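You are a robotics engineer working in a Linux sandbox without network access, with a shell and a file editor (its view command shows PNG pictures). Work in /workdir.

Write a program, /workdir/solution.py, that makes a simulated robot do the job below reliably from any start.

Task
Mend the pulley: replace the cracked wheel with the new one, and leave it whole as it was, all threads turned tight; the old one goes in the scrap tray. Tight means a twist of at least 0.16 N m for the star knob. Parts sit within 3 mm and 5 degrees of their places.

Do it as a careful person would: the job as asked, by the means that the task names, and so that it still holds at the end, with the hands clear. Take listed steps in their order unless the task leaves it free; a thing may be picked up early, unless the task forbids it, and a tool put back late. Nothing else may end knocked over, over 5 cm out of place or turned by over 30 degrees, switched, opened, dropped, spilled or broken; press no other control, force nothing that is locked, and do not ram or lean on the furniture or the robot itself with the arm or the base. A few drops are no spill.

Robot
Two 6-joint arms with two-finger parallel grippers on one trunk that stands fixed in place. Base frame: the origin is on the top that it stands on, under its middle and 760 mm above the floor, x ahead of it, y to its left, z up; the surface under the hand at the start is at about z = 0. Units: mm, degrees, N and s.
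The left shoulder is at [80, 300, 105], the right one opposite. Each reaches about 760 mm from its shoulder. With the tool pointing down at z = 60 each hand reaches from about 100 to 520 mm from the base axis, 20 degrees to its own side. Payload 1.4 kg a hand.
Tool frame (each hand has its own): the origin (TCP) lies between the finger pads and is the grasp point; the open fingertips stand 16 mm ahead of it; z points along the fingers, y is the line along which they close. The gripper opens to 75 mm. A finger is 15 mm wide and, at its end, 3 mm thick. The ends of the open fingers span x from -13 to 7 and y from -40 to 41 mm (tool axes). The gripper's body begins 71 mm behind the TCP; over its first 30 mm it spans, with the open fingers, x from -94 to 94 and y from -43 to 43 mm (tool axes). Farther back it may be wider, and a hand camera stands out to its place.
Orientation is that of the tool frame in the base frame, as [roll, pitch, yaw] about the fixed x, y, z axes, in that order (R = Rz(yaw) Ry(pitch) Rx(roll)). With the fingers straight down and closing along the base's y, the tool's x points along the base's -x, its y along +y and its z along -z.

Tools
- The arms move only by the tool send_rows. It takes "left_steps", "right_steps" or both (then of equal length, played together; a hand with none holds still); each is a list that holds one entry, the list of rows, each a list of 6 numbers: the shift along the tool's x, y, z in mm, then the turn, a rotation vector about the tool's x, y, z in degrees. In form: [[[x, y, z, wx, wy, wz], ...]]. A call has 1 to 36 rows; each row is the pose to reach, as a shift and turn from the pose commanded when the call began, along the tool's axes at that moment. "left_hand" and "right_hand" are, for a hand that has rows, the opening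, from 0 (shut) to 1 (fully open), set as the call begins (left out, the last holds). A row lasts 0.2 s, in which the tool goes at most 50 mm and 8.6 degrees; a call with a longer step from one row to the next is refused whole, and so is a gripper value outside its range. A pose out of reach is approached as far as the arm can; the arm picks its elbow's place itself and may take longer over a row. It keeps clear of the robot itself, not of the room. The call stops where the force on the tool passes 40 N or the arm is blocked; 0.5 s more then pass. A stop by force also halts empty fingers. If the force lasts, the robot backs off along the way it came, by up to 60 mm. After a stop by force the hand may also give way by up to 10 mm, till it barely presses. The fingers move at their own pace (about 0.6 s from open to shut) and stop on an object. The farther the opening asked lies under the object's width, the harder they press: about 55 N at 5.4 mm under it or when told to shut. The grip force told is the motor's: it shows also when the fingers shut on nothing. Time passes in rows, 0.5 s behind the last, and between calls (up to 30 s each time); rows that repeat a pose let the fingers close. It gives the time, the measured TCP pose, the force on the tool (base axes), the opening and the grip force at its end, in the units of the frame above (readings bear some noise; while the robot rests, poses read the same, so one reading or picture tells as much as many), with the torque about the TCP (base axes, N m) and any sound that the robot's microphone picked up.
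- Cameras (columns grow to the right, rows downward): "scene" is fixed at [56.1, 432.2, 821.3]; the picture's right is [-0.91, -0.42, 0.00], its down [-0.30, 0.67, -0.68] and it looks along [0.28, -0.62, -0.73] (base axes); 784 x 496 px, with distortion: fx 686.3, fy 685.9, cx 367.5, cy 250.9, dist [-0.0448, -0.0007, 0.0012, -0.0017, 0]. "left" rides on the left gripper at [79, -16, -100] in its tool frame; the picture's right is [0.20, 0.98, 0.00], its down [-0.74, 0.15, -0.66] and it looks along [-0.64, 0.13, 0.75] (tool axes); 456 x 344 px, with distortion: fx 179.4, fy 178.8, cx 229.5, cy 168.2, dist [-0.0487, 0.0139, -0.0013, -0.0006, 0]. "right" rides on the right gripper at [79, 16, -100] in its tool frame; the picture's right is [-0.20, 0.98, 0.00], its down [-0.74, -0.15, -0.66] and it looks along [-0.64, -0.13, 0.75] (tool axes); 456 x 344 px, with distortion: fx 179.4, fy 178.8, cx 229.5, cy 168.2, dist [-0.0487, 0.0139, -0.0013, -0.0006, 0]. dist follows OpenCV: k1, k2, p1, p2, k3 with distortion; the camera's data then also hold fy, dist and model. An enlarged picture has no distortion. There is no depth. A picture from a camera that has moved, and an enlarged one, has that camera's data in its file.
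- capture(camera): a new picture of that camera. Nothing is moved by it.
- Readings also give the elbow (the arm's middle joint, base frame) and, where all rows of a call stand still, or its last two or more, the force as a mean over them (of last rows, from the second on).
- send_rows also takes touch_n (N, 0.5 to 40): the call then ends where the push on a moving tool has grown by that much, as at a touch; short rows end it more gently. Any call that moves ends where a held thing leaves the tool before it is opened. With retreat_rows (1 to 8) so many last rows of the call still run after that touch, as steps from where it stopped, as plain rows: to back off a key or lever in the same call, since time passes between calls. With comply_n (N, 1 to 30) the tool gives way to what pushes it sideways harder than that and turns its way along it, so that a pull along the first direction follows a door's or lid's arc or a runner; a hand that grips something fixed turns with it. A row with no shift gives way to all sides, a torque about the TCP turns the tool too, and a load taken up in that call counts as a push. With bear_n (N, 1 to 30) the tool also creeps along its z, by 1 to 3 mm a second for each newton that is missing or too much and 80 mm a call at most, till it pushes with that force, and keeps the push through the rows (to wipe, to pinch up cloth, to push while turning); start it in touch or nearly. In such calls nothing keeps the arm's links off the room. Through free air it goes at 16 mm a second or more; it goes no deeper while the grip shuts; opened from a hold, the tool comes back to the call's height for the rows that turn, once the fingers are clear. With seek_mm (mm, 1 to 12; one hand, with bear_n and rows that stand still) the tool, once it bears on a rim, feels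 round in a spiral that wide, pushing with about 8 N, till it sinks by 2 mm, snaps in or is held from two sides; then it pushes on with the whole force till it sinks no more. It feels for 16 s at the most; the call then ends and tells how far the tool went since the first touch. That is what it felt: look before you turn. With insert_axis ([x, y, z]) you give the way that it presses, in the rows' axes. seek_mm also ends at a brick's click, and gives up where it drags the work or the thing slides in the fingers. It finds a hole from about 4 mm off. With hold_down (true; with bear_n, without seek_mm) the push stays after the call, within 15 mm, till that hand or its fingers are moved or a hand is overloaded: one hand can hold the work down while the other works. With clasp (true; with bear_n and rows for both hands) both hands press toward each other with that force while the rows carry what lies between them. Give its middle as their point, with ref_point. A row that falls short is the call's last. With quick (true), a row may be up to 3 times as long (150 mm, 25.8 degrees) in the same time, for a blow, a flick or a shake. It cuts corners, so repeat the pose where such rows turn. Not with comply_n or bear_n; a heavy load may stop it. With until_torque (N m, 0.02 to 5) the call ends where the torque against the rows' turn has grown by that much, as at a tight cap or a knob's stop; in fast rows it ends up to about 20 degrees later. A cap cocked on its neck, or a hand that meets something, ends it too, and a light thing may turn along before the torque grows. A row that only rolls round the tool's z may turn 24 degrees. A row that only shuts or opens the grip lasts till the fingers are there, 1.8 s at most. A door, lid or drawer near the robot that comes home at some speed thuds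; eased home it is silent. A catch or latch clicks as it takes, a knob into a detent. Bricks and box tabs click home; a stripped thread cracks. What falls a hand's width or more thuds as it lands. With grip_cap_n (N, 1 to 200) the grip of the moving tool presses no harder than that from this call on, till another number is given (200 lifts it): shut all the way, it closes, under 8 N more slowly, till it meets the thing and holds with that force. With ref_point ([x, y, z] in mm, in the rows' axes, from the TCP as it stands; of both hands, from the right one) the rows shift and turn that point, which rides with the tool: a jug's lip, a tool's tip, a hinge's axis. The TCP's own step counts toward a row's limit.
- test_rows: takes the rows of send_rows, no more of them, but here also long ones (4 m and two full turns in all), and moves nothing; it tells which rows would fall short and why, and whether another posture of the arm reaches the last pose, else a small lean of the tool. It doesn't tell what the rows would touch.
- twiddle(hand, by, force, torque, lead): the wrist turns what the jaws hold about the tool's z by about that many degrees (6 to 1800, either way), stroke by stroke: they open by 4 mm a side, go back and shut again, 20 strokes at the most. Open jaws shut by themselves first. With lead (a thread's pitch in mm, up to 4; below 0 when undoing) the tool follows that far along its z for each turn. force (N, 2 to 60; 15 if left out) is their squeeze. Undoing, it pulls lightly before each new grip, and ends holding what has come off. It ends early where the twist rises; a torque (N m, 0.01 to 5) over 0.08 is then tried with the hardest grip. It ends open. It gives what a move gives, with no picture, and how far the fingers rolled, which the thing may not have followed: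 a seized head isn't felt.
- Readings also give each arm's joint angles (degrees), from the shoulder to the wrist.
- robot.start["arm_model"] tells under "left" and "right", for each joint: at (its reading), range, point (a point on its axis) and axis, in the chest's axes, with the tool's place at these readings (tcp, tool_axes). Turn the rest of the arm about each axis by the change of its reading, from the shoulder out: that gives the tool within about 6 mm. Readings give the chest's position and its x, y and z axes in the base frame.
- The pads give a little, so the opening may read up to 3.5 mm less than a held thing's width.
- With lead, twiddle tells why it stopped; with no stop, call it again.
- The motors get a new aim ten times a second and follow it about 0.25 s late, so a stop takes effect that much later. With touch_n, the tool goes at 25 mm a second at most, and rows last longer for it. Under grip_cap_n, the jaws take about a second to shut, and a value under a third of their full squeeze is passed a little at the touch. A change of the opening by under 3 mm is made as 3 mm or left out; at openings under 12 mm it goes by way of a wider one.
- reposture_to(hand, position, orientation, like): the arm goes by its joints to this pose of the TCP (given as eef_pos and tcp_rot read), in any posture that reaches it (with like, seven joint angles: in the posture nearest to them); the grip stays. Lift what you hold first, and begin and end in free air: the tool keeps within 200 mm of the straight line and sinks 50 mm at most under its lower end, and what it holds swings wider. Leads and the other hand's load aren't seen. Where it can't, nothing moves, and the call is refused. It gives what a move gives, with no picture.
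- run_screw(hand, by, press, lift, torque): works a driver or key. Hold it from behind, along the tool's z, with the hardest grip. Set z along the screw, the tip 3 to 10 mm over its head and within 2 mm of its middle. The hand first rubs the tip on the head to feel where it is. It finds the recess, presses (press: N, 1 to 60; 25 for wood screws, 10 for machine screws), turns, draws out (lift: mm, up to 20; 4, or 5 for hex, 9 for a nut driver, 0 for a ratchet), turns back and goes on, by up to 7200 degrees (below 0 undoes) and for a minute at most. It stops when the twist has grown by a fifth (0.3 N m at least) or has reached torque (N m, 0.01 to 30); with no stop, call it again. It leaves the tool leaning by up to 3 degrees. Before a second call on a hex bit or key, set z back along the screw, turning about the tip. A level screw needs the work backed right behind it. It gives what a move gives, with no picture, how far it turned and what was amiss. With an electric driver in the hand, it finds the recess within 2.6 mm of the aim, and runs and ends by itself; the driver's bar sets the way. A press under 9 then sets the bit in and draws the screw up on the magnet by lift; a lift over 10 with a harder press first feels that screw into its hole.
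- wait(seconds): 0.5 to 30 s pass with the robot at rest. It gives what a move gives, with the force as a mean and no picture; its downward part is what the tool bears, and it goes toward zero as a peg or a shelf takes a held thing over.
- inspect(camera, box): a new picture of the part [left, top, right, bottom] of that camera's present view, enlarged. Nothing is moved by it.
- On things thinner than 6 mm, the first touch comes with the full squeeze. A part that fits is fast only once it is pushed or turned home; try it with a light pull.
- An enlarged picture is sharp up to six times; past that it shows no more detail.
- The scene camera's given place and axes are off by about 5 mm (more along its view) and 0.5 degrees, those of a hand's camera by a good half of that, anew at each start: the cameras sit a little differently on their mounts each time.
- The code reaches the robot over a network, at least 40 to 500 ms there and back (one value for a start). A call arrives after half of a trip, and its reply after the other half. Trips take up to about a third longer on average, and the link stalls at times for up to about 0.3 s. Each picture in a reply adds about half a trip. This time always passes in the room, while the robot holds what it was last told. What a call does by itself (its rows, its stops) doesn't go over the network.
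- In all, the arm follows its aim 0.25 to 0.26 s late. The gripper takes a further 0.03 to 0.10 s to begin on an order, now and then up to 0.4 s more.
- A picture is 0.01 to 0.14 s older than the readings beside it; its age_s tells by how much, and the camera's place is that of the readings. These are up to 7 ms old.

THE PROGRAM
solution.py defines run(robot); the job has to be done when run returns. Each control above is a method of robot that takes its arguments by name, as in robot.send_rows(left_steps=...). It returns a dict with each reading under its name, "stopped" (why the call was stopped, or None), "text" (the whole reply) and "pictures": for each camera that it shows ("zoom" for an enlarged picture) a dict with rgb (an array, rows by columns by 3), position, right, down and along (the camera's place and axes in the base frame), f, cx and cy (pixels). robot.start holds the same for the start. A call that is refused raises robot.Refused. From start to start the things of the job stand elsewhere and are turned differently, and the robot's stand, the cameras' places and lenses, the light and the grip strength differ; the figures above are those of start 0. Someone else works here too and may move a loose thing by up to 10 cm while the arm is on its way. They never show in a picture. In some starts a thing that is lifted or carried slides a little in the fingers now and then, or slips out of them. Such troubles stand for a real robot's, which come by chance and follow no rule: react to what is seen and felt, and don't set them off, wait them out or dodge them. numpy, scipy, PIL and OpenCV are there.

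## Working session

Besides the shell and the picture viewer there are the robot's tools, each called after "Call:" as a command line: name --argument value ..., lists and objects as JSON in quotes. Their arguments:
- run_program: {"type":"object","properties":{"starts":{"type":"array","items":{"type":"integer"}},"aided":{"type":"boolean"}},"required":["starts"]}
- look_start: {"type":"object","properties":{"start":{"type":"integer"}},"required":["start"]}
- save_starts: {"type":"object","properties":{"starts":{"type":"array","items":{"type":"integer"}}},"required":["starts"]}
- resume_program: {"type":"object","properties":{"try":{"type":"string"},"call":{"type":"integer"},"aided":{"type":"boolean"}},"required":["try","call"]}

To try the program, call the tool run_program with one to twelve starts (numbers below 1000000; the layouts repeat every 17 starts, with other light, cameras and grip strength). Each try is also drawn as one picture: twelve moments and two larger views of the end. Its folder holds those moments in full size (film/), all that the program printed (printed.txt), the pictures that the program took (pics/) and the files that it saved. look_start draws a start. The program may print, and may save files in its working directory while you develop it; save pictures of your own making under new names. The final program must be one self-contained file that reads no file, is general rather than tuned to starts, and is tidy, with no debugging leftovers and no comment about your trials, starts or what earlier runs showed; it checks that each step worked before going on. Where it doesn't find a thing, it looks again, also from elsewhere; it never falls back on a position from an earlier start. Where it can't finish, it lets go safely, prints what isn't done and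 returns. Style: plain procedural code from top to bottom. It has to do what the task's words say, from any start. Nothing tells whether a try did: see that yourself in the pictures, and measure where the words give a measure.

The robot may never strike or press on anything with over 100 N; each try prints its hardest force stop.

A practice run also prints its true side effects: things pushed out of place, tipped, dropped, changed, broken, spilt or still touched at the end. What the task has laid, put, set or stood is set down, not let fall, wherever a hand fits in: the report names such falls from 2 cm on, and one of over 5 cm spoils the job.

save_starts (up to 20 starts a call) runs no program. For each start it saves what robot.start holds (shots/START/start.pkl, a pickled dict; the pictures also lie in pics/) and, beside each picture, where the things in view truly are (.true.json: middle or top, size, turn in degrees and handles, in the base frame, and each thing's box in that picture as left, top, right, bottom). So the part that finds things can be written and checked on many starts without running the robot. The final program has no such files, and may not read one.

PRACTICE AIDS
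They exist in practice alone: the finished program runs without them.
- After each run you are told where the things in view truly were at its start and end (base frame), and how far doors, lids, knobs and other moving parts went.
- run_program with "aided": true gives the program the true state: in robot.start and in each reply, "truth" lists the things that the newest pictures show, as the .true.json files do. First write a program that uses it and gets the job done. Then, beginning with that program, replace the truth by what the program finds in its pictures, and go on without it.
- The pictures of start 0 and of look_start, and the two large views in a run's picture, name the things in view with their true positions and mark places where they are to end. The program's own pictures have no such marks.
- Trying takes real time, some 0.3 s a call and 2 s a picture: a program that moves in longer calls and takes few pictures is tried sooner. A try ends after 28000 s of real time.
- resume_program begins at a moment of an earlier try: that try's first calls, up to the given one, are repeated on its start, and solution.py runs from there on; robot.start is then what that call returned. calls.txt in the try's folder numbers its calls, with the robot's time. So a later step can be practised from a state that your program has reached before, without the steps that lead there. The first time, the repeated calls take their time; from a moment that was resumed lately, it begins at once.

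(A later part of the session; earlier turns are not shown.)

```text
wall 1671 t 655.1 calls 263

start 118: the program ran to its end; ended at 573 s after 224 calls; force stops 0; side effects: none; picture: runs/016_start118/film.png
truly, at the start (base frame, mm): pulley block middle [206.0, -56.0, 48.0], turned -88.0 degrees; new wheel middle [353.0, 168.0, 26.0], turned -87.0 degrees; pulley cover middle [187.0, -57.0, 76.0], turned -88.0 degrees; star knob middle [187.0, -57.0, 95.0], turned -88.0 degrees; cracked wheel middle [187.0, -57.0, 38.0], turned -88.0 degrees; scrap tray top [283.0, -288.0, 4.0], turned -75.0 degrees; scrap tray middle [283.0, -288.0, 17.0], turned -75.0 degrees; tee shirt middle [436.0, 460.0, 22.0], its own corners (two of the hem, then the upper outer ends) [[691.0, 346.0, 3.0], [690.0, 509.0, 9.0], [346.0, 555.0, 35.0], [335.0, 353.0, 46.0]], the middle of its top edge [215.0, 464.0, 8.0], 34% lying open; left pulley parts tray middle [278.0, 164.0, 8.0], turned -87.0 degrees; table box carry handle middle [487.0, -590.0, 18.0], turned to -0.0 degrees (shut 0.0, open 92.0); box lid middle [500.0, -590.0, 7.0], turned -92.0 degrees; cable pulley leaflet middle [577.0, -6.0, 133.0], turned -86.0 degrees; storage box middle [240.0, -600.0, 80.0], turned -89.0 degrees; shorts middle [439.0, 659.0, 10.0], its own corners (two of the hem, then the upper outer ends) [[177.0, 756.0, 2.0], [227.0, 525.0, 2.0], [692.0, 588.0, 14.0], [637.0, 786.0, 2.0]], the middle of its top edge [672.0, 670.0, 6.0], 49% lying open
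truly, at the end (base frame, mm): pulley block middle [206.0, -56.0, 48.0], turned -88.0 degrees; new wheel middle [353.0, 168.0, 26.0], turned -87.0 degrees; pulley cover middle [186.0, -57.0, 76.0], turned -88.0 degrees; star knob middle [299.0, 10.0, 14.0], turned 154.0 degrees; cracked wheel middle [186.0, -57.0, 38.0], turned -88.0 degrees; scrap tray top [283.0, -288.0, 4.0], turned -75.0 degrees; table box left latch middle [237.0, -427.0, 119.0], turned to 148.0 degrees (shut 0.0, open 150.0); scrap tray middle [283.0, -288.0, 17.0], turned -75.0 degrees; left pulley parts tray middle [278.0, 164.0, 8.0], turned -87.0 degrees; tee shirt middle [436.0, 460.0, 22.0], its own corners (two of the hem, then the upper outer ends) [[691.0, 346.0, 3.0], [690.0, 509.0, 9.0], [346.0, 555.0, 35.0], [335.0, 353.0, 46.0]], the middle of its top edge [215.0, 464.0, 8.0], 34% lying open; storage box middle [240.0, -600.0, 80.0], turned -89.0 degrees; green t-shirt middle [13.0, -580.0, 30.0], its own corners (two of the hem, then the upper outer ends) [[-64.0, -559.0, 2.0], [2.0, -609.0, 5.0], [1.0, -666.0, 1.0], [-42.0, -491.0, 1.0]], the middle of its top edge [112.0, -605.0, 9.0], 18% lying open; table box carry handle middle [487.0, -590.0, 18.0], turned to -0.0 degrees (shut 0.0, open 92.0); box lid middle [500.0, -590.0, 7.0], turned -92.0 degrees; shorts middle [439.0, 659.0, 10.0], its own corners (two of the hem, then the upper outer ends) [[177.0, 756.0, 2.0], [227.0, 525.0, 2.0], [692.0, 588.0, 14.0], [637.0, 786.0, 2.0]], the middle of its top edge [672.0, 670.0, 6.0], 49% lying open; cable pulley leaflet middle [577.0, -6.0, 133.0], turned -86.0 degrees
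truly, parts that move: table box carry handle turns from 0 (shut) to 92 (open) degrees: -0 at the start, -0 to -0 on the way, -0 at the end; table box left latch turns from 0 (shut) to 150 (open) degrees: 148 at the start, 148 to 148 on the way, 148 at the end; table box right latch turns from 0 (shut) to 150 (open) degrees: 148 at the start, 148 to 148 on the way, 148 at the end
Trying again: the knob slipped out of the fingers.
Stopped: the knob is nowhere to be seen. Not done: take the knob off; take the cover off; take the spacer off; put the old wheel in the scrap tray; fit the new wheel; fit the spacer; fit the cover; set the knob on; turn the knob tight; check the scrap tray.
wall 1532 t 572.6 calls 224

start 119: the program ran to its end; ended at 491 s after 198 calls; force stops 0; side effects: none; picture: runs/016_start119/film.png
truly, at the start (base frame, mm): pulley block middle [299.0, -78.0, 48.0], turned -93.0 degrees; new wheel middle [399.0, 146.0, 26.0], turned -100.0 degrees; pulley cover middle [280.0, -77.0, 76.0], turned -93.0 degrees; star knob middle [280.0, -77.0, 95.0], turned -93.0 degrees; cracked wheel middle [280.0, -77.0, 38.0], turned -93.0 degrees; scrap tray top [378.0, -293.0, 4.0], turned -102.0 degrees; scrap tray middle [378.0, -293.0, 17.0], turned -102.0 degrees; tee shirt middle [486.0, 410.0, 22.0], its own corners (two of the hem, then the upper outer ends) [[741.0, 296.0, 3.0], [740.0, 459.0, 9.0], [396.0, 505.0, 35.0], [385.0, 303.0, 46.0]], the middle of its top edge [265.0, 414.0, 8.0], 34% lying open; left pulley parts tray middle [325.0, 158.0, 8.0], turned -100.0 degrees; table box left latch middle [287.0, -477.0, 119.0], turned to 148.0 degrees (shut 0.0, open 150.0); cable pulley leaflet middle [659.0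, -129.0, 133.0], turned -91.0 degrees; shorts middle [489.0, 609.0, 10.0], its own corners (two of the hem, then the upper outer ends) [[227.0, 706.0, 2.0], [277.0, 475.0, 2.0], [742.0, 538.0, 14.0], [687.0, 736.0, 2.0]], the middle of its top edge [722.0, 620.0, 6.0], 49% lying open; storage box middle [290.0, -650.0, 80.0], turned -89.0 degrees; table box carry handle middle [537.0, -640.0, 18.0], turned to -0.0 degrees (shut 0.0, open 92.0); box lid middle [550.0, -640.0, 7.0], turned -92.0 degrees; sports vest middle [470.0, 707.0, 37.0], its own corners (two of the hem, then the upper outer ends) [[264.0, 747.0, 2.0], [693.0, 684.0, 9.0], [563.0, 715.0, 41.0], [338.0, 748.0, 40.0]], the middle of its top edge [446.0, 721.0, 72.0], 30% lying open
truly, at the end (base frame, mm): pulley block middle [297.0, -77.0, 48.0], turned -92.0 degrees; new wheel middle [399.0, 146.0, 26.0], turned -100.0 degrees; brass spacer middle [278.0, -76.0, 66.0], turned -92.0 degrees; pulley cover middle [278.0, -76.0, 76.0], turned -92.0 degrees; star knob middle [278.0, -36.0, 94.0], turned -9.0 degrees; cracked wheel middle [278.0, -76.0, 38.0], turned -92.0 degrees; scrap tray top [378.0, -293.0, 4.0], turned -102.0 degrees; table box left latch middle [287.0, -477.0, 119.0], turned to 148.0 degrees (shut 0.0, open 150.0); scrap tray middle [378.0, -293.0, 17.0], turned -102.0 degrees; left pulley parts tray middle [325.0, 158.0, 8.0], turned -100.0 degrees; tee shirt middle [486.0, 410.0, 22.0], its own corners (two of the hem, then the upper outer ends) [[741.0, 296.0, 3.0], [740.0, 459.0, 9.0], [396.0, 505.0, 35.0], [385.0, 303.0, 46.0]], the middle of its top edge [265.0, 414.0, 8.0], 34% lying open; storage box middle [290.0, -650.0, 80.0], turned -89.0 degrees; green t-shirt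 middle [63.0, -630.0, 30.0], its own corners (two of the hem, then the upper outer ends) [[-14.0, -609.0, 2.0], [52.0, -659.0, 5.0], [51.0, -716.0, 1.0], [8.0, -541.0, 1.0]], the middle of its top edge [162.0, -655.0, 9.0], 18% lying open; shorts middle [489.0, 609.0, 10.0], its own corners (two of the hem, then the upper outer ends) [[227.0, 706.0, 2.0], [277.0, 475.0, 2.0], [742.0, 538.0, 14.0], [687.0, 736.0, 2.0]], the middle of its top edge [722.0, 620.0, 6.0], 49% lying open; cable pulley leaflet middle [659.0, -129.0, 133.0], turned -91.0 degrees
truly, parts that move: table box left latch turns from 0 (shut) to 150 (open) degrees: 148 at the start, 148 to 148 on the way, 148 at the end; table box carry handle turns from 0 (shut) to 92 (open) degrees: -0 at the start, -0 to -0 on the way, -0 at the end
Trying again: the knob slipped out of the fingers.
Stopped: the knob is nowhere to be seen. Not done: take the knob off; take the cover off; take the spacer off; put the old wheel in the scrap tray; fit the new wheel; fit the spacer; fit the cover; set the knob on; turn the knob tight; check the scrap tray.
wall 1274 t 490.5 calls 198

start 120: the program ran to its end; ended at 682 s after 226 calls; force stops 0; side effects: none; picture: runs/016_start120/film.png
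truly, at the start (base frame, mm): pulley block middle [222.0, -42.0, 48.0], turned -71.0 degrees; new wheel middle [413.0, 194.0, 26.0], turned -90.0 degrees; pulley cover middle [204.0, -48.0, 76.0], turned -71.0 degrees; star knob middle [204.0, -48.0, 95.0], turned -71.0 degrees; cracked wheel middle [204.0, -48.0, 38.0], turned -71.0 degrees; scrap tray top [364.0, -259.0, 4.0], turned -91.0 degrees; scrap tray middle [364.0, -259.0, 17.0], turned -91.0 degrees; table box left latch middle [287.0, -427.0, 119.0], turned to 148.0 degrees (shut 0.0, open 150.0); left pulley parts tray middle [338.0, 194.0, 8.0], turned -90.0 degrees; tee shirt middle [486.0, 460.0, 22.0], its own corners (two of the hem, then the upper outer ends) [[741.0, 346.0, 3.0], [740.0, 509.0, 9.0], [396.0, 555.0, 35.0], [385.0, 353.0, 46.0]], the middle of its top edge [265.0, 464.0, 8.0], 34% lying open; storage box middle [290.0, -600.0, 80.0], turned -89.0 degrees; cable pulley leaflet middle [645.0, -73.0, 133.0], turned -97.0 degrees; table box carry handle middle [537.0, -590.0, 18.0], turned to -0.0 degrees (shut 0.0, open 92.0); box lid middle [550.0, -590.0, 7.0], turned -92.0 degrees; shorts middle [489.0, 659.0, 10.0], its own corners (two of the hem, then the upper outer ends) [[227.0, 756.0, 2.0], [277.0, 525.0, 2.0], [742.0, 588.0, 14.0], [687.0, 786.0, 2.0]], the middle of its top edge [722.0, 670.0, 6.0], 49% lying open
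truly, at the end (base frame, mm): pulley block middle [222.0, -42.0, 48.0], turned -71.0 degrees; new wheel middle [413.0, 194.0, 26.0], turned -90.0 degrees; pulley cover middle [204.0, -49.0, 76.0], turned -71.0 degrees; cracked wheel middle [204.0, -49.0, 38.0], turned -71.0 degrees; scrap tray top [364.0, -259.0, 4.0], turned -91.0 degrees; table box left latch middle [287.0, -427.0, 119.0], turned to 148.0 degrees (shut 0.0, open 150.0); scrap tray middle [364.0, -259.0, 17.0], turned -91.0 degrees; left pulley parts tray middle [338.0, 194.0, 8.0], turned -90.0 degrees; storage box middle [290.0, -600.0, 80.0], turned -89.0 degrees; tee shirt middle [486.0, 460.0, 22.0], its own corners (two of the hem, then the upper outer ends) [[741.0, 346.0, 3.0], [740.0, 509.0, 9.0], [396.0, 555.0, 35.0], [385.0, 353.0, 46.0]], the middle of its top edge [265.0, 464.0, 8.0], 34% lying open; green t-shirt middle [63.0, -580.0, 30.0], its own corners (two of the hem, then the upper outer ends) [[-14.0, -559.0, 2.0], [52.0, -609.0, 5.0], [51.0, -666.0, 1.0], [8.0, -491.0, 1.0]], the middle of its top edge [162.0, -605.0, 9.0], 18% lying open; table box carry handle middle [537.0, -590.0, 18.0], turned to -0.0 degrees (shut 0.0, open 92.0); box lid middle [550.0, -590.0, 7.0], turned -92.0 degrees; cable pulley leaflet middle [645.0, -73.0, 133.0], turned -97.0 degrees
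truly, parts that move: table box left latch turns from 0 (shut) to 150 (open) degrees: 148 at the start, 148 to 148 on the way, 148 at the end; table box carry handle turns from 0 (shut) to 92 (open) degrees: -0 at the start, -0 to -0 on the way, -0 at the end; table box right latch turns from 0 (shut) to 150 (open) degrees: 148 at the start, 148 to 148 on the way, 148 at the end
Trying again: the knob slipped out of the fingers.
Stopped: the knob is nowhere to be seen. Not done: take the knob off; take the cover off; take the spacer off; put the old wheel in the scrap tray; fit the new wheel; fit the spacer; fit the cover; set the knob on; turn the knob tight; check the scrap tray.
wall 1733 t 681.6 calls 226

start 121: the program ran to its end; ended at 1546 s after 673 calls; force stops 0; side effects: none; picture: runs/016_start121/film.png
truly, at the start (base frame, mm): pulley block middle [326.0, 4.0, 48.0], turned -110.0 degrees; new wheel middle [365.0, 229.0, 26.0], turned -88.0 degrees; pulley cover middle [308.0, 11.0, 76.0], turned -110.0 degrees; star knob middle [308.0, 11.0, 95.0], turned -110.0 degrees; cracked wheel middle [308.0, 11.0, 38.0], turned -110.0 degrees; scrap tray top [336.0, -211.0, 4.0], turned -76.0 degrees; scrap tray middle [336.0, -211.0, 17.0], turned -76.0 degrees; table box left latch middle [237.0, -377.0, 119.0], turned to 148.0 degrees (shut 0.0, open 150.0); left pulley parts tray middle [290.0, 225.0, 8.0], turned -88.0 degrees; tee shirt middle [436.0, 510.0, 22.0], its own corners (two of the hem, then the upper outer ends) [[691.0, 396.0, 3.0], [690.0, 559.0, 9.0], [346.0, 605.0, 35.0], [335.0, 403.0, 46.0]], the middle of its top edge [215.0, 514.0, 8.0], 34% lying open; table box carry handle middle [487.0,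 -540.0, 18.0], turned to -0.0 degrees (shut 0.0, open 92.0); box lid middle [500.0, -540.0, 7.0], turned -92.0 degrees; storage box middle [240.0, -550.0, 80.0], turned -89.0 degrees; cable pulley leaflet middle [588.0, -15.0, 133.0], turned -82.0 degrees; shorts middle [439.0, 709.0, 10.0], its own corners (two of the hem, then the upper outer ends) [[177.0, 806.0, 2.0], [227.0, 575.0, 2.0], [692.0, 638.0, 14.0], [637.0, 836.0, 2.0]], the middle of its top edge [672.0, 720.0, 6.0], 49% lying open
truly, at the end (base frame, mm): pulley block middle [326.0, 5.0, 48.0], turned -110.0 degrees; new wheel middle [307.0, 11.0, 38.0], turned -127.0 degrees; pulley cover middle [308.0, 11.0, 76.0], turned 70.0 degrees; star knob middle [275.0, 216.0, 18.0], turned 0.0 degrees; cracked wheel middle [335.0, -212.0, 26.0], turned -146.0 degrees; scrap tray top [336.0, -211.0, 4.0], turned -76.0 degrees; table box left latch middle [215.0, -401.0, 119.0], turned to 148.0 degrees (shut 0.0, open 150.0); left pulley parts tray middle [290.0, 226.0, 8.0], turned -88.0 degrees; scrap tray middle [336.0, -211.0, 17.0], turned -76.0 degrees; storage box middle [230.0, -574.0, 80.0], turned -85.0 degrees; tee shirt middle [436.0, 510.0, 22.0], its own corners (two of the hem, then the upper outer ends) [[691.0, 396.0, 3.0], [690.0, 559.0, 9.0], [346.0, 605.0, 35.0], [335.0, 403.0, 46.0]], the middle of its top edge [215.0, 514.0, 8.0], 34% lying open; table box carry handle middle [487.0, -540.0, 18.0], turned to -0.0 degrees (shut 0.0, open 92.0); box lid middle [500.0, -540.0, 7.0], turned -92.0 degrees; cable pulley leaflet middle [588.0, -15.0, 133.0], turned -82.0 degrees
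truly, parts that move: table box left latch turns from 0 (shut) to 150 (open) degrees: 148 at the start, 148 to 148 on the way, 148 at the end; table box carry handle turns from 0 (shut) to 92 (open) degrees: -0 at the start, -0 to -0 on the way, -0 at the end; table box right latch turns from 0 (shut) to 150 (open) degrees: 148 at the start, 148 to 148 on the way, 148 at the end
Trying again: the knob slipped out of the fingers.
Trying again: the cover slipped out of the fingers.
Trying again: the spacer slipped out of the fingers.
Trying again: the old wheel slipped out of the fingers.
Trying again: the new wheel slipped out of the fingers.
Trying again: the spacer slipped out of the fingers.
Trying again: the cover slipped out of the fingers.
Trying again: the knob slipped out of the fingers.
Stopped: the knob is nowhere to be seen. Not done: set the knob on; turn the knob tight; check the scrap tray.
wall 4043 t 1545.7 calls 673

start 122: the program ran to its end; ended at 702 s after 273 calls; force stops 1, the hardest at 40 N; side effects: none; picture: runs/016_start122/film.png
truly, at the start (base frame, mm): pulley block middle [306.0, 21.0, 48.0], turned -76.0 degrees; new wheel middle [353.0, 231.0, 26.0], turned -91.0 degrees; pulley cover middle [287.0, 16.0, 76.0], turned -76.0 degrees; star knob middle [287.0, 16.0, 95.0], turned -76.0 degrees; cracked wheel middle [287.0, 16.0, 38.0], turned -76.0 degrees; scrap tray top [272.0, -201.0, 4.0], turned -87.0 degrees; table box left latch middle [237.0, -377.0, 119.0], turned to 148.0 degrees (shut 0.0, open 150.0); left pulley parts tray middle [278.0, 232.0, 8.0], turned -91.0 degrees; scrap tray middle [272.0, -201.0, 17.0], turned -87.0 degrees; tee shirt middle [436.0, 510.0, 22.0], its own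 corners (two of the hem, then the upper outer ends) [[691.0, 396.0, 3.0], [690.0, 559.0, 9.0], [346.0, 605.0, 35.0], [335.0, 403.0, 46.0]], the middle of its top edge [215.0, 514.0, 8.0], 34% lying open; table box carry handle middle [487.0, -540.0, 18.0], turned to -0.0 degrees (shut 0.0, open 92.0); box lid middle [500.0, -540.0, 7.0], turned -92.0 degrees; storage box middle [240.0, -550.0, 80.0], turned -89.0 degrees; cable pulley leaflet middle [583.0, 41.0, 133.0], turned -80.0 degrees; shorts middle [439.0, 709.0, 10.0], its own corners (two of the hem, then the upper outer ends) [[177.0, 806.0, 2.0], [227.0, 575.0, 2.0], [692.0, 638.0, 14.0], [637.0, 836.0, 2.0]], the middle of its top edge [672.0, 720.0, 6.0], 49% lying open
truly, at the end (base frame, mm): pulley block middle [305.0, 21.0, 48.0], turned -76.0 degrees; new wheel middle [353.0, 231.0, 26.0], turned -91.0 degrees; pulley cover middle [286.0, 16.0, 76.0], turned -76.0 degrees; star knob middle [439.0, 130.0, 18.0], turned -117.0 degrees; cracked wheel middle [286.0, 16.0, 38.0], turned -76.0 degrees; scrap tray top [272.0, -201.0, 4.0], turned -87.0 degrees; table box left latch middle [234.0, -399.0, 119.0], turned to 148.0 degrees (shut 0.0, open 150.0); left pulley parts tray middle [278.0, 232.0, 8.0], turned -91.0 degrees; scrap tray middle [272.0, -201.0, 17.0], turned -87.0 degrees; storage box middle [243.0, -572.0, 80.0], turned -87.0 degrees; tee shirt middle [436.0, 510.0, 22.0], its own corners (two of the hem, then the upper outer ends) [[691.0, 396.0, 3.0], [690.0, 559.0, 9.0], [346.0, 605.0, 35.0], [335.0, 403.0, 46.0]], the middle of its top edge [215.0, 514.0, 8.0], 34% lying open; green t-shirt middle [13.0, -530.0, 30.0], its own corners (two of the hem, then the upper outer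 ends) [[-64.0, -509.0, 2.0], [2.0, -559.0, 5.0], [1.0, -616.0, 1.0], [-42.0, -441.0, 1.0]], the middle of its top edge [112.0, -555.0, 9.0], 18% lying open; table box carry handle middle [487.0, -540.0, 18.0], turned to -0.0 degrees (shut 0.0, open 92.0); box lid middle [500.0, -540.0, 7.0], turned -92.0 degrees; table box right latch middle [253.0, -745.0, 119.0], turned to 148.0 degrees (shut 0.0, open 150.0)
truly, parts that move: table box left latch turns from 0 (shut) to 150 (open) degrees: 148 at the start, 148 to 148 on the way, 148 at the end; table box carry handle turns from 0 (shut) to 92 (open) degrees: -0 at the start, -0 to -0 on the way, -0 at the end; table box right latch turns from 0 (shut) to 150 (open) degrees: 148 at the start, 148 to 148 on the way, 148 at the end
Trying again: the knob slipped out of the fingers.
Trying again: the left hand was stopped on its way.
Trying again: the knob is not where it was.
Trying again: the knob is not where it was.
Stopped: the knob is nowhere to be seen. Not done: take the knob off; take the cover off; take the spacer off; put the old wheel in the scrap tray; fit the new wheel; fit the spacer; fit the cover; set the knob on; turn the knob tight; check the scrap tray.
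wall 1946 t 701.8 calls 273

start 123: the program ran to its end; ended at 1643 s after 726 calls; force stops 0; side effects: none; picture: runs/016_start123/film.png
truly, at the start (base frame, mm): pulley block middle [389.0, -43.0, 48.0], turned -104.0 degrees; new wheel middle [396.0, 225.0, 26.0], turned -81.0 degrees; pulley cover middle [370.0, -38.0, 76.0], turned -104.0 degrees; star knob middle [370.0, -38.0, 95.0], turned -104.0 degrees; cracked wheel middle [370.0, -38.0, 38.0], turned -104.0 degrees; scrap tray top [374.0, -246.0, 4.0], turned -87.0 degrees; scrap tray middle [374.0, -246.0, 17.0], turned -87.0 degrees; left pulley parts tray middle [322.0, 214.0, 8.0], turned -81.0 degrees; table box left latch middle [287.0, -427.0, 119.0], turned to 148.0 degrees (shut 0.0, open 150.0); tee shirt middle [486.0, 460.0, 22.0], its own corners (two of the hem, then the upper outer ends) [[741.0, 346.0, 3.0], [740.0, 509.0, 9.0], [396.0, 555.0, 35.0], [385.0, 353.0, 46.0]], the middle of its top edge [265.0, 464.0, 8.0], 34% lying open; storage box middle [290.0, -600.0, 80.0], turned -89.0 degrees; table box carry handle middle [537.0, -590.0, 18.0], turned to -0.0 degrees (shut 0.0, open 92.0); box lid middle [550.0, -590.0, 7.0], turned -92.0 degrees; cable pulley leaflet middle [630.0, -18.0, 133.0], turned -99.0 degrees; shorts middle [489.0, 659.0, 10.0], its own corners (two of the hem, then the upper outer ends) [[227.0, 756.0, 2.0], [277.0, 525.0, 2.0], [742.0, 588.0, 14.0], [687.0, 786.0, 2.0]], the middle of its top edge [722.0, 670.0, 6.0], 49% lying open
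truly, at the end (base frame, mm): pulley block middle [386.0, -42.0, 48.0], turned -103.0 degrees; new wheel middle [367.0, -37.0, 38.0], turned -121.0 degrees; brass spacer middle [367.0, -37.0, 66.0], turned -115.0 degrees; pulley cover middle [368.0, -37.0, 76.0], turned -104.0 degrees; star knob middle [367.0, -37.0, 95.0], turned -102.0 degrees; cracked wheel middle [374.0, -248.0, 26.0], turned -139.0 degrees; scrap tray top [374.0, -246.0, 4.0], turned -87.0 degrees; table box left latch middle [287.0, -427.0, 119.0], turned to 148.0 degrees (shut 0.0, open 150.0); left pulley parts tray middle [322.0, 214.0, 8.0], turned -81.0 degrees; scrap tray middle [374.0, -246.0, 17.0], turned -87.0 degrees; storage box middle [290.0, -600.0, 80.0], turned -89.0 degrees; tee shirt middle [486.0, 460.0, 22.0], its own corners (two of the hem, then the upper outer ends) [[741.0, 346.0, 3.0], [740.0, 509.0, 9.0], [396.0, 555.0, 35.0], [385.0, 353.0, 46.0]], the middle of its top edge [265.0, 464.0, 8.0], 34% lying open; green t-shirt middle [63.0, -580.0, 30.0], its own corners (two of the hem, then the upper outer ends) [[-14.0, -559.0, 2.0], [52.0, -609.0, 5.0], [51.0, -666.0, 1.0], [8.0, -491.0, 1.0]], the middle of its top edge [162.0, -605.0, 9.0], 18% lying open; table box carry handle middle [537.0, -590.0, 18.0], turned to -0.0 degrees (shut 0.0, open 92.0); box lid middle [550.0, -590.0, 7.0], turned -92.0 degrees
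truly, parts that move: table box left latch turns from 0 (shut) to 150 (open) degrees: 148 at the start, 148 to 148 on the way, 148 at the end; table box carry handle turns from 0 (shut) to 92 (open) degrees: -0 at the start, -0 to -0 on the way, -0 at the end
Trying again: the spacer slipped out of the fingers.
Trying again: the old wheel slipped out of the fingers.
Trying again: the new wheel slipped out of the fingers.
Trying again: the cover slipped out of the fingers.
Trying again: the knob slipped out of the fingers.
The pulley is mended.
wall 4408 t 1642.8 calls 726

start 124: the program ran to its end; ended at 1759 s after 730 calls; force stops 0; side effects: none; picture: runs/016_start124/film.png
truly, at the start (base frame, mm): pulley block middle [275.0, 15.0, 48.0], turned -123.0 degrees; new wheel middle [445.0, 265.0, 26.0], turned -84.0 degrees; pulley cover middle [258.0, 25.0, 76.0], turned -123.0 degrees; star knob middle [258.0, 25.0, 95.0], turned -123.0 degrees; cracked wheel middle [258.0, 25.0, 38.0], turned -123.0 degrees; scrap tray top [404.0, -215.0, 4.0], turned -96.0 degrees; table box left latch middle [337.0, -377.0, 119.0], turned to 148.0 degrees (shut 0.0, open 150.0); left pulley parts tray middle [370.0, 258.0, 8.0], turned -84.0 degrees; scrap tray middle [404.0, -215.0, 17.0], turned -96.0 degrees; storage box middle [340.0, -550.0, 80.0], turned -89.0 degrees; tee shirt middle [536.0, 510.0, 22.0], its own corners (two of the hem, then the upper outer ends) [[791.0, 396.0, 3.0], [790.0, 559.0, 9.0], [446.0, 605.0, 35.0], [435.0, 403.0, 46.0]], the middle of its top edge [315.0, 514.0, 8.0], 34% lying open; table box carry handle middle [587.0, -540.0, 18.0], turned to -0.0 degrees (shut 0.0, open 92.0); box lid middle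 [600.0, -540.0, 7.0], turned -92.0 degrees; cable pulley leaflet middle [688.0, 9.0, 133.0], turned -104.0 degrees
truly, at the end (base frame, mm): pulley block middle [274.0, 15.0, 48.0], turned -122.0 degrees; new wheel middle [257.0, 26.0, 38.0], turned -132.0 degrees; pulley cover middle [258.0, 26.0, 76.0], turned -122.0 degrees; star knob middle [257.0, 26.0, 95.0], turned 26.0 degrees; cracked wheel middle [405.0, -218.0, 26.0], turned -165.0 degrees; scrap tray top [405.0, -215.0, 4.0], turned -96.0 degrees; table box left latch middle [337.0, -377.0, 119.0], turned to 148.0 degrees (shut 0.0, open 150.0); left pulley parts tray middle [370.0, 258.0, 8.0], turned -84.0 degrees; scrap tray middle [405.0, -215.0, 17.0], turned -96.0 degrees; storage box middle [340.0, -550.0, 80.0], turned -89.0 degrees; green t-shirt middle [113.0, -530.0, 30.0], its own corners (two of the hem, then the upper outer ends) [[36.0, -509.0, 2.0], [102.0, -559.0, 5.0], [101.0, -616.0, 1.0], [58.0, -441.0, 1.0]], the middle of its top edge [212.0, -555.0, 9.0], 18% lying open; tee shirt middle [536.0, 510.0, 22.0], its own corners (two of the hem, then the upper outer ends) [[791.0, 396.0, 3.0], [790.0, 559.0, 9.0], [446.0, 605.0, 35.0], [435.0, 403.0, 46.0]], the middle of its top edge [315.0, 514.0, 8.0], 34% lying open; table box right latch middle [343.0, -723.0, 119.0], turned to 148.0 degrees (shut 0.0, open 150.0); table box carry handle middle [587.0, -540.0, 18.0], turned to -0.0 degrees (shut 0.0, open 92.0); box lid middle [600.0, -540.0, 7.0], turned -92.0 degrees
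truly, parts that move: table box left latch turns from 0 (shut) to 150 (open) degrees: 148 at the start, 148 to 148 on the way, 148 at the end; table box carry handle turns from 0 (shut) to 92 (open) degrees: -0 at the start, -0 to -0 on the way, -0 at the end; table box right latch turns from 0 (shut) to 150 (open) degrees: 148 at the start, 148 to 148 on the way, 148 at the end
Trying again: the knob slipped out of the fingers.
Trying again: the cover slipped out of the fingers.
Trying again: the old wheel slipped out of the fingers.
Trying again: something is in the way of the old wheel.
Trying again: the scrap tray has moved.
Trying again: the scrap tray has moved.
Trying again: the new wheel slipped out of the fingers.
Trying again: the spacer slipped out of the fingers.
Trying again: the cover slipped out of the fingers.
The pulley is mended.
wall 4631 t 1758.5 calls 730

start 125: the program ran to its end; ended at 667 s after 245 calls; force stops 0; side effects: none; picture: runs/016_start125/film.png
truly, at the start (base frame, mm): pulley block middle [247.0, -2.0, 48.0], turned -118.0 degrees; new wheel middle [396.0, 235.0, 26.0], turned -84.0 degrees; pulley cover middle [230.0, 7.0, 76.0], turned -118.0 degrees; star knob middle [230.0, 7.0, 95.0], turned -118.0 degrees; cracked wheel middle [230.0, 7.0, 38.0], turned -118.0 degrees; scrap tray top [319.0, -229.0, 4.0], turned -98.0 degrees; table box left latch middle [287.0, -377.0, 119.0], turned to 148.0 degrees (shut 0.0, open 150.0); left pulley parts tray middle [321.0, 227.0, 8.0], turned -84.0 degrees; scrap tray middle [319.0, -229.0, 17.0], turned -98.0 degrees; tee shirt middle [486.0, 510.0, 22.0], its own corners (two of the hem, then the upper outer ends) [[741.0, 396.0, 3.0], [740.0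, 559.0, 9.0], [396.0, 605.0, 35.0], [385.0, 403.0, 46.0]], the middle of its top edge [265.0, 514.0, 8.0], 34% lying open; storage box middle [290.0, -550.0, 80.0], turned -89.0 degrees; table box carry handle middle [537.0, -540.0, 18.0], turned to -0.0 degrees (shut 0.0, open 92.0); box lid middle [550.0, -540.0, 7.0], turned -92.0 degrees; cable pulley leaflet middle [665.0, -14.0, 133.0], turned -85.0 degrees; green t-shirt middle [63.0, -530.0, 30.0], its own corners (two of the hem, then the upper outer ends) [[-14.0, -509.0, 2.0], [52.0, -559.0, 5.0], [51.0, -616.0, 1.0], [8.0, -441.0, 1.0]], the middle of its top edge [162.0, -555.0, 9.0], 18% lying open; shorts middle [489.0, 709.0, 10.0], its own corners (two of the hem, then the upper outer ends) [[227.0, 806.0, 2.0], [277.0, 575.0, 2.0], [742.0, 638.0, 14.0], [687.0, 836.0, 2.0]], the middle of its top edge [722.0, 720.0, 6.0], 49% lying open
truly, at the end (base frame, mm): pulley block middle [246.0, -1.0, 48.0], turned -117.0 degrees; new wheel middle [396.0, 235.0, 26.0], turned -84.0 degrees; pulley cover middle [228.0, 8.0, 76.0], turned -117.0 degrees; star knob middle [312.0, 279.0, 22.0], turned -87.0 degrees; cracked wheel middle [229.0, 7.0, 38.0], turned -117.0 degrees; scrap tray top [319.0, -229.0, 4.0], turned -98.0 degrees; table box left latch middle [263.0, -395.0, 119.0], turned to 148.0 degrees (shut 0.0, open 150.0); scrap tray middle [319.0, -229.0, 17.0], turned -98.0 degrees; left pulley parts tray middle [321.0, 228.0, 8.0], turned -84.0 degrees; storage box middle [282.0, -568.0, 80.0], turned -84.0 degrees; green t-shirt middle [63.0, -530.0, 30.0], its own corners (two of the hem, then the upper outer ends) [[-14.0, -509.0, 2.0], [52.0, -559.0, 5.0], [51.0, -616.0, 1.0], [8.0,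 -441.0, 1.0]], the middle of its top edge [162.0, -555.0, 9.0], 18% lying open; tee shirt middle [486.0, 510.0, 22.0], its own corners (two of the hem, then the upper outer ends) [[741.0, 396.0, 3.0], [740.0, 559.0, 9.0], [396.0, 605.0, 35.0], [394.0, 404.0, 41.0]], the middle of its top edge [265.0, 514.0, 8.0], 35% lying open; table box carry handle middle [537.0, -540.0, 18.0], turned to -0.0 degrees (shut 0.0, open 92.0); box lid middle [550.0, -540.0, 7.0], turned -92.0 degrees
truly, parts that move: table box left latch turns from 0 (shut) to 150 (open) degrees: 148 at the start, 148 to 148 on the way, 148 at the end; table box carry handle turns from 0 (shut) to 92 (open) degrees: -0 at the start, -0 to -0 on the way, -0 at the end; table box right latch turns from 0 (shut) to 150 (open) degrees: 148 at the start, 148 to 148 on the way, 148 at the end
Trying again: the knob slipped out of the fingers.
Trying again: the knob is not upright yet.
Trying again: the knob is not under the fingers.
Stopped: the knob is nowhere to be seen. Not done: take the knob off; take the cover off; take the spacer off; put the old wheel in the scrap tray; fit the new wheel; fit the spacer; fit the cover; set the knob on; turn the knob tight; check the scrap tray.
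wall 1963 t 666.4 calls 245

start 126: the program ran to its end; ended at 1298 s after 514 calls; force stops 0; side effects: none; picture: runs/016_start126/film.png
truly, at the start (base frame, mm): pulley block middle [176.0, 0.0, 48.0], turned -88.0 degrees; new wheel middle [369.0, 202.0, 26.0], turned -89.0 degrees; pulley cover middle [157.0, -1.0, 76.0], turned -88.0 degrees; star knob middle [157.0, -1.0, 95.0], turned -88.0 degrees; cracked wheel middle [157.0, -1.0, 38.0], turned -88.0 degrees; scrap tray top [273.0, -182.0, 4.0], turned -93.0 degrees; table box left latch middle [237.0, -377.0, 119.0], turned to 148.0 degrees (shut 0.0, open 150.0); left pulley parts tray middle [294.0, 201.0, 8.0], turned -89.0 degrees; scrap tray middle [273.0, -182.0, 17.0], turned -93.0 degrees; tee shirt middle [436.0, 510.0, 22.0], its own corners (two of the hem, then the upper outer ends) [[691.0, 396.0, 3.0], [690.0, 559.0, 9.0], [346.0, 605.0, 35.0], [335.0, 403.0, 46.0]], the middle of its top edge [215.0, 514.0, 8.0], 34% lying open; table box carry handle middle [487.0, -540.0, 18.0], turned to -0.0 degrees (shut 0.0, open 92.0); box lid middle [500.0, -540.0, 7.0], turned -92.0 degrees; storage box middle [240.0, -550.0, 80.0], turned -89.0 degrees; cable pulley leaflet middle [606.0, 9.0, 133.0], turned -98.0 degrees; shorts middle [439.0, 709.0, 10.0], its own corners (two of the hem, then the upper outer ends) [[177.0, 806.0, 2.0], [227.0, 575.0, 2.0], [692.0, 638.0, 14.0], [637.0, 836.0, 2.0]], the middle of its top edge [672.0, 720.0, 6.0], 49% lying open
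truly, at the end (base frame, mm): pulley block middle [176.0, 0.0, 48.0], turned -87.0 degrees; new wheel middle [369.0, 202.0, 26.0], turned -89.0 degrees; brass spacer middle [289.0, 29.0, 12.0], turned -5.0 degrees; pulley cover middle [195.0, 200.0, 18.0], turned -89.0 degrees; star knob middle [274.0, 201.0, 18.0], turned -33.0 degrees; cracked wheel middle [156.0, -1.0, 38.0], turned -87.0 degrees; scrap tray top [273.0, -182.0, 4.0], turned -93.0 degrees; table box left latch middle [237.0, -377.0, 119.0], turned to 148.0 degrees (shut 0.0, open 150.0); cable pulley leaflet middle [674.0, -12.0, 133.0], turned -90.0 degrees; scrap tray middle [273.0, -182.0, 17.0], turned -93.0 degrees; storage box middle [240.0, -550.0, 80.0], turned -89.0 degrees; left pulley parts tray middle [294.0, 201.0, 8.0], turned -89.0 degrees; table box carry handle middle [487.0, -540.0, 18.0], turned to -0.0 degrees (shut 0.0, open 92.0); box lid middle [500.0, -540.0, 7.0], turned -92.0 degrees
truly, parts that move: table box left latch turns from 0 (shut) to 150 (open) degrees: 148 at the start, 148 to 148 on the way, 148 at the end; table box carry handle turns from 0 (shut) to 92 (open) degrees: -0 at the start, -0 to -0 on the way, -0 at the end; table box right latch turns from 0 (shut) to 150 (open) degrees: 148 at the start, 148 to 148 on the way, 148 at the end
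Trying again: the cover slipped out of the fingers.
Trying again: the cover is not where it was.
Trying again: the spacer slipped out of the fingers.
Trying again: the spacer is not where it was.
Trying again: the spacer is not under the fingers.
Trying again: the spacer is not under the fingers.
Trying again: the spacer is not where it was.
Trying again: the spacer is not where it was.
Trying again: the spacer is not where it was.
Trying again: the spacer is not under the fingers.
Trying again: the spacer is not where it was.
Trying again: the spacer is not under the fingers.
Trying again: the spacer is not under the fingers.
Trying again: the spacer has moved.
Trying again: the spacer is not where it was.
Trying again: the spacer is not under the fingers.
Stopped: too many attempts have failed. Not done: take the spacer off; put the old wheel in the scrap tray; fit the new wheel; fit the spacer; fit the cover; set the knob on; turn the knob tight; check the scrap tray.
wall 3290 t 1297.5 calls 514
```

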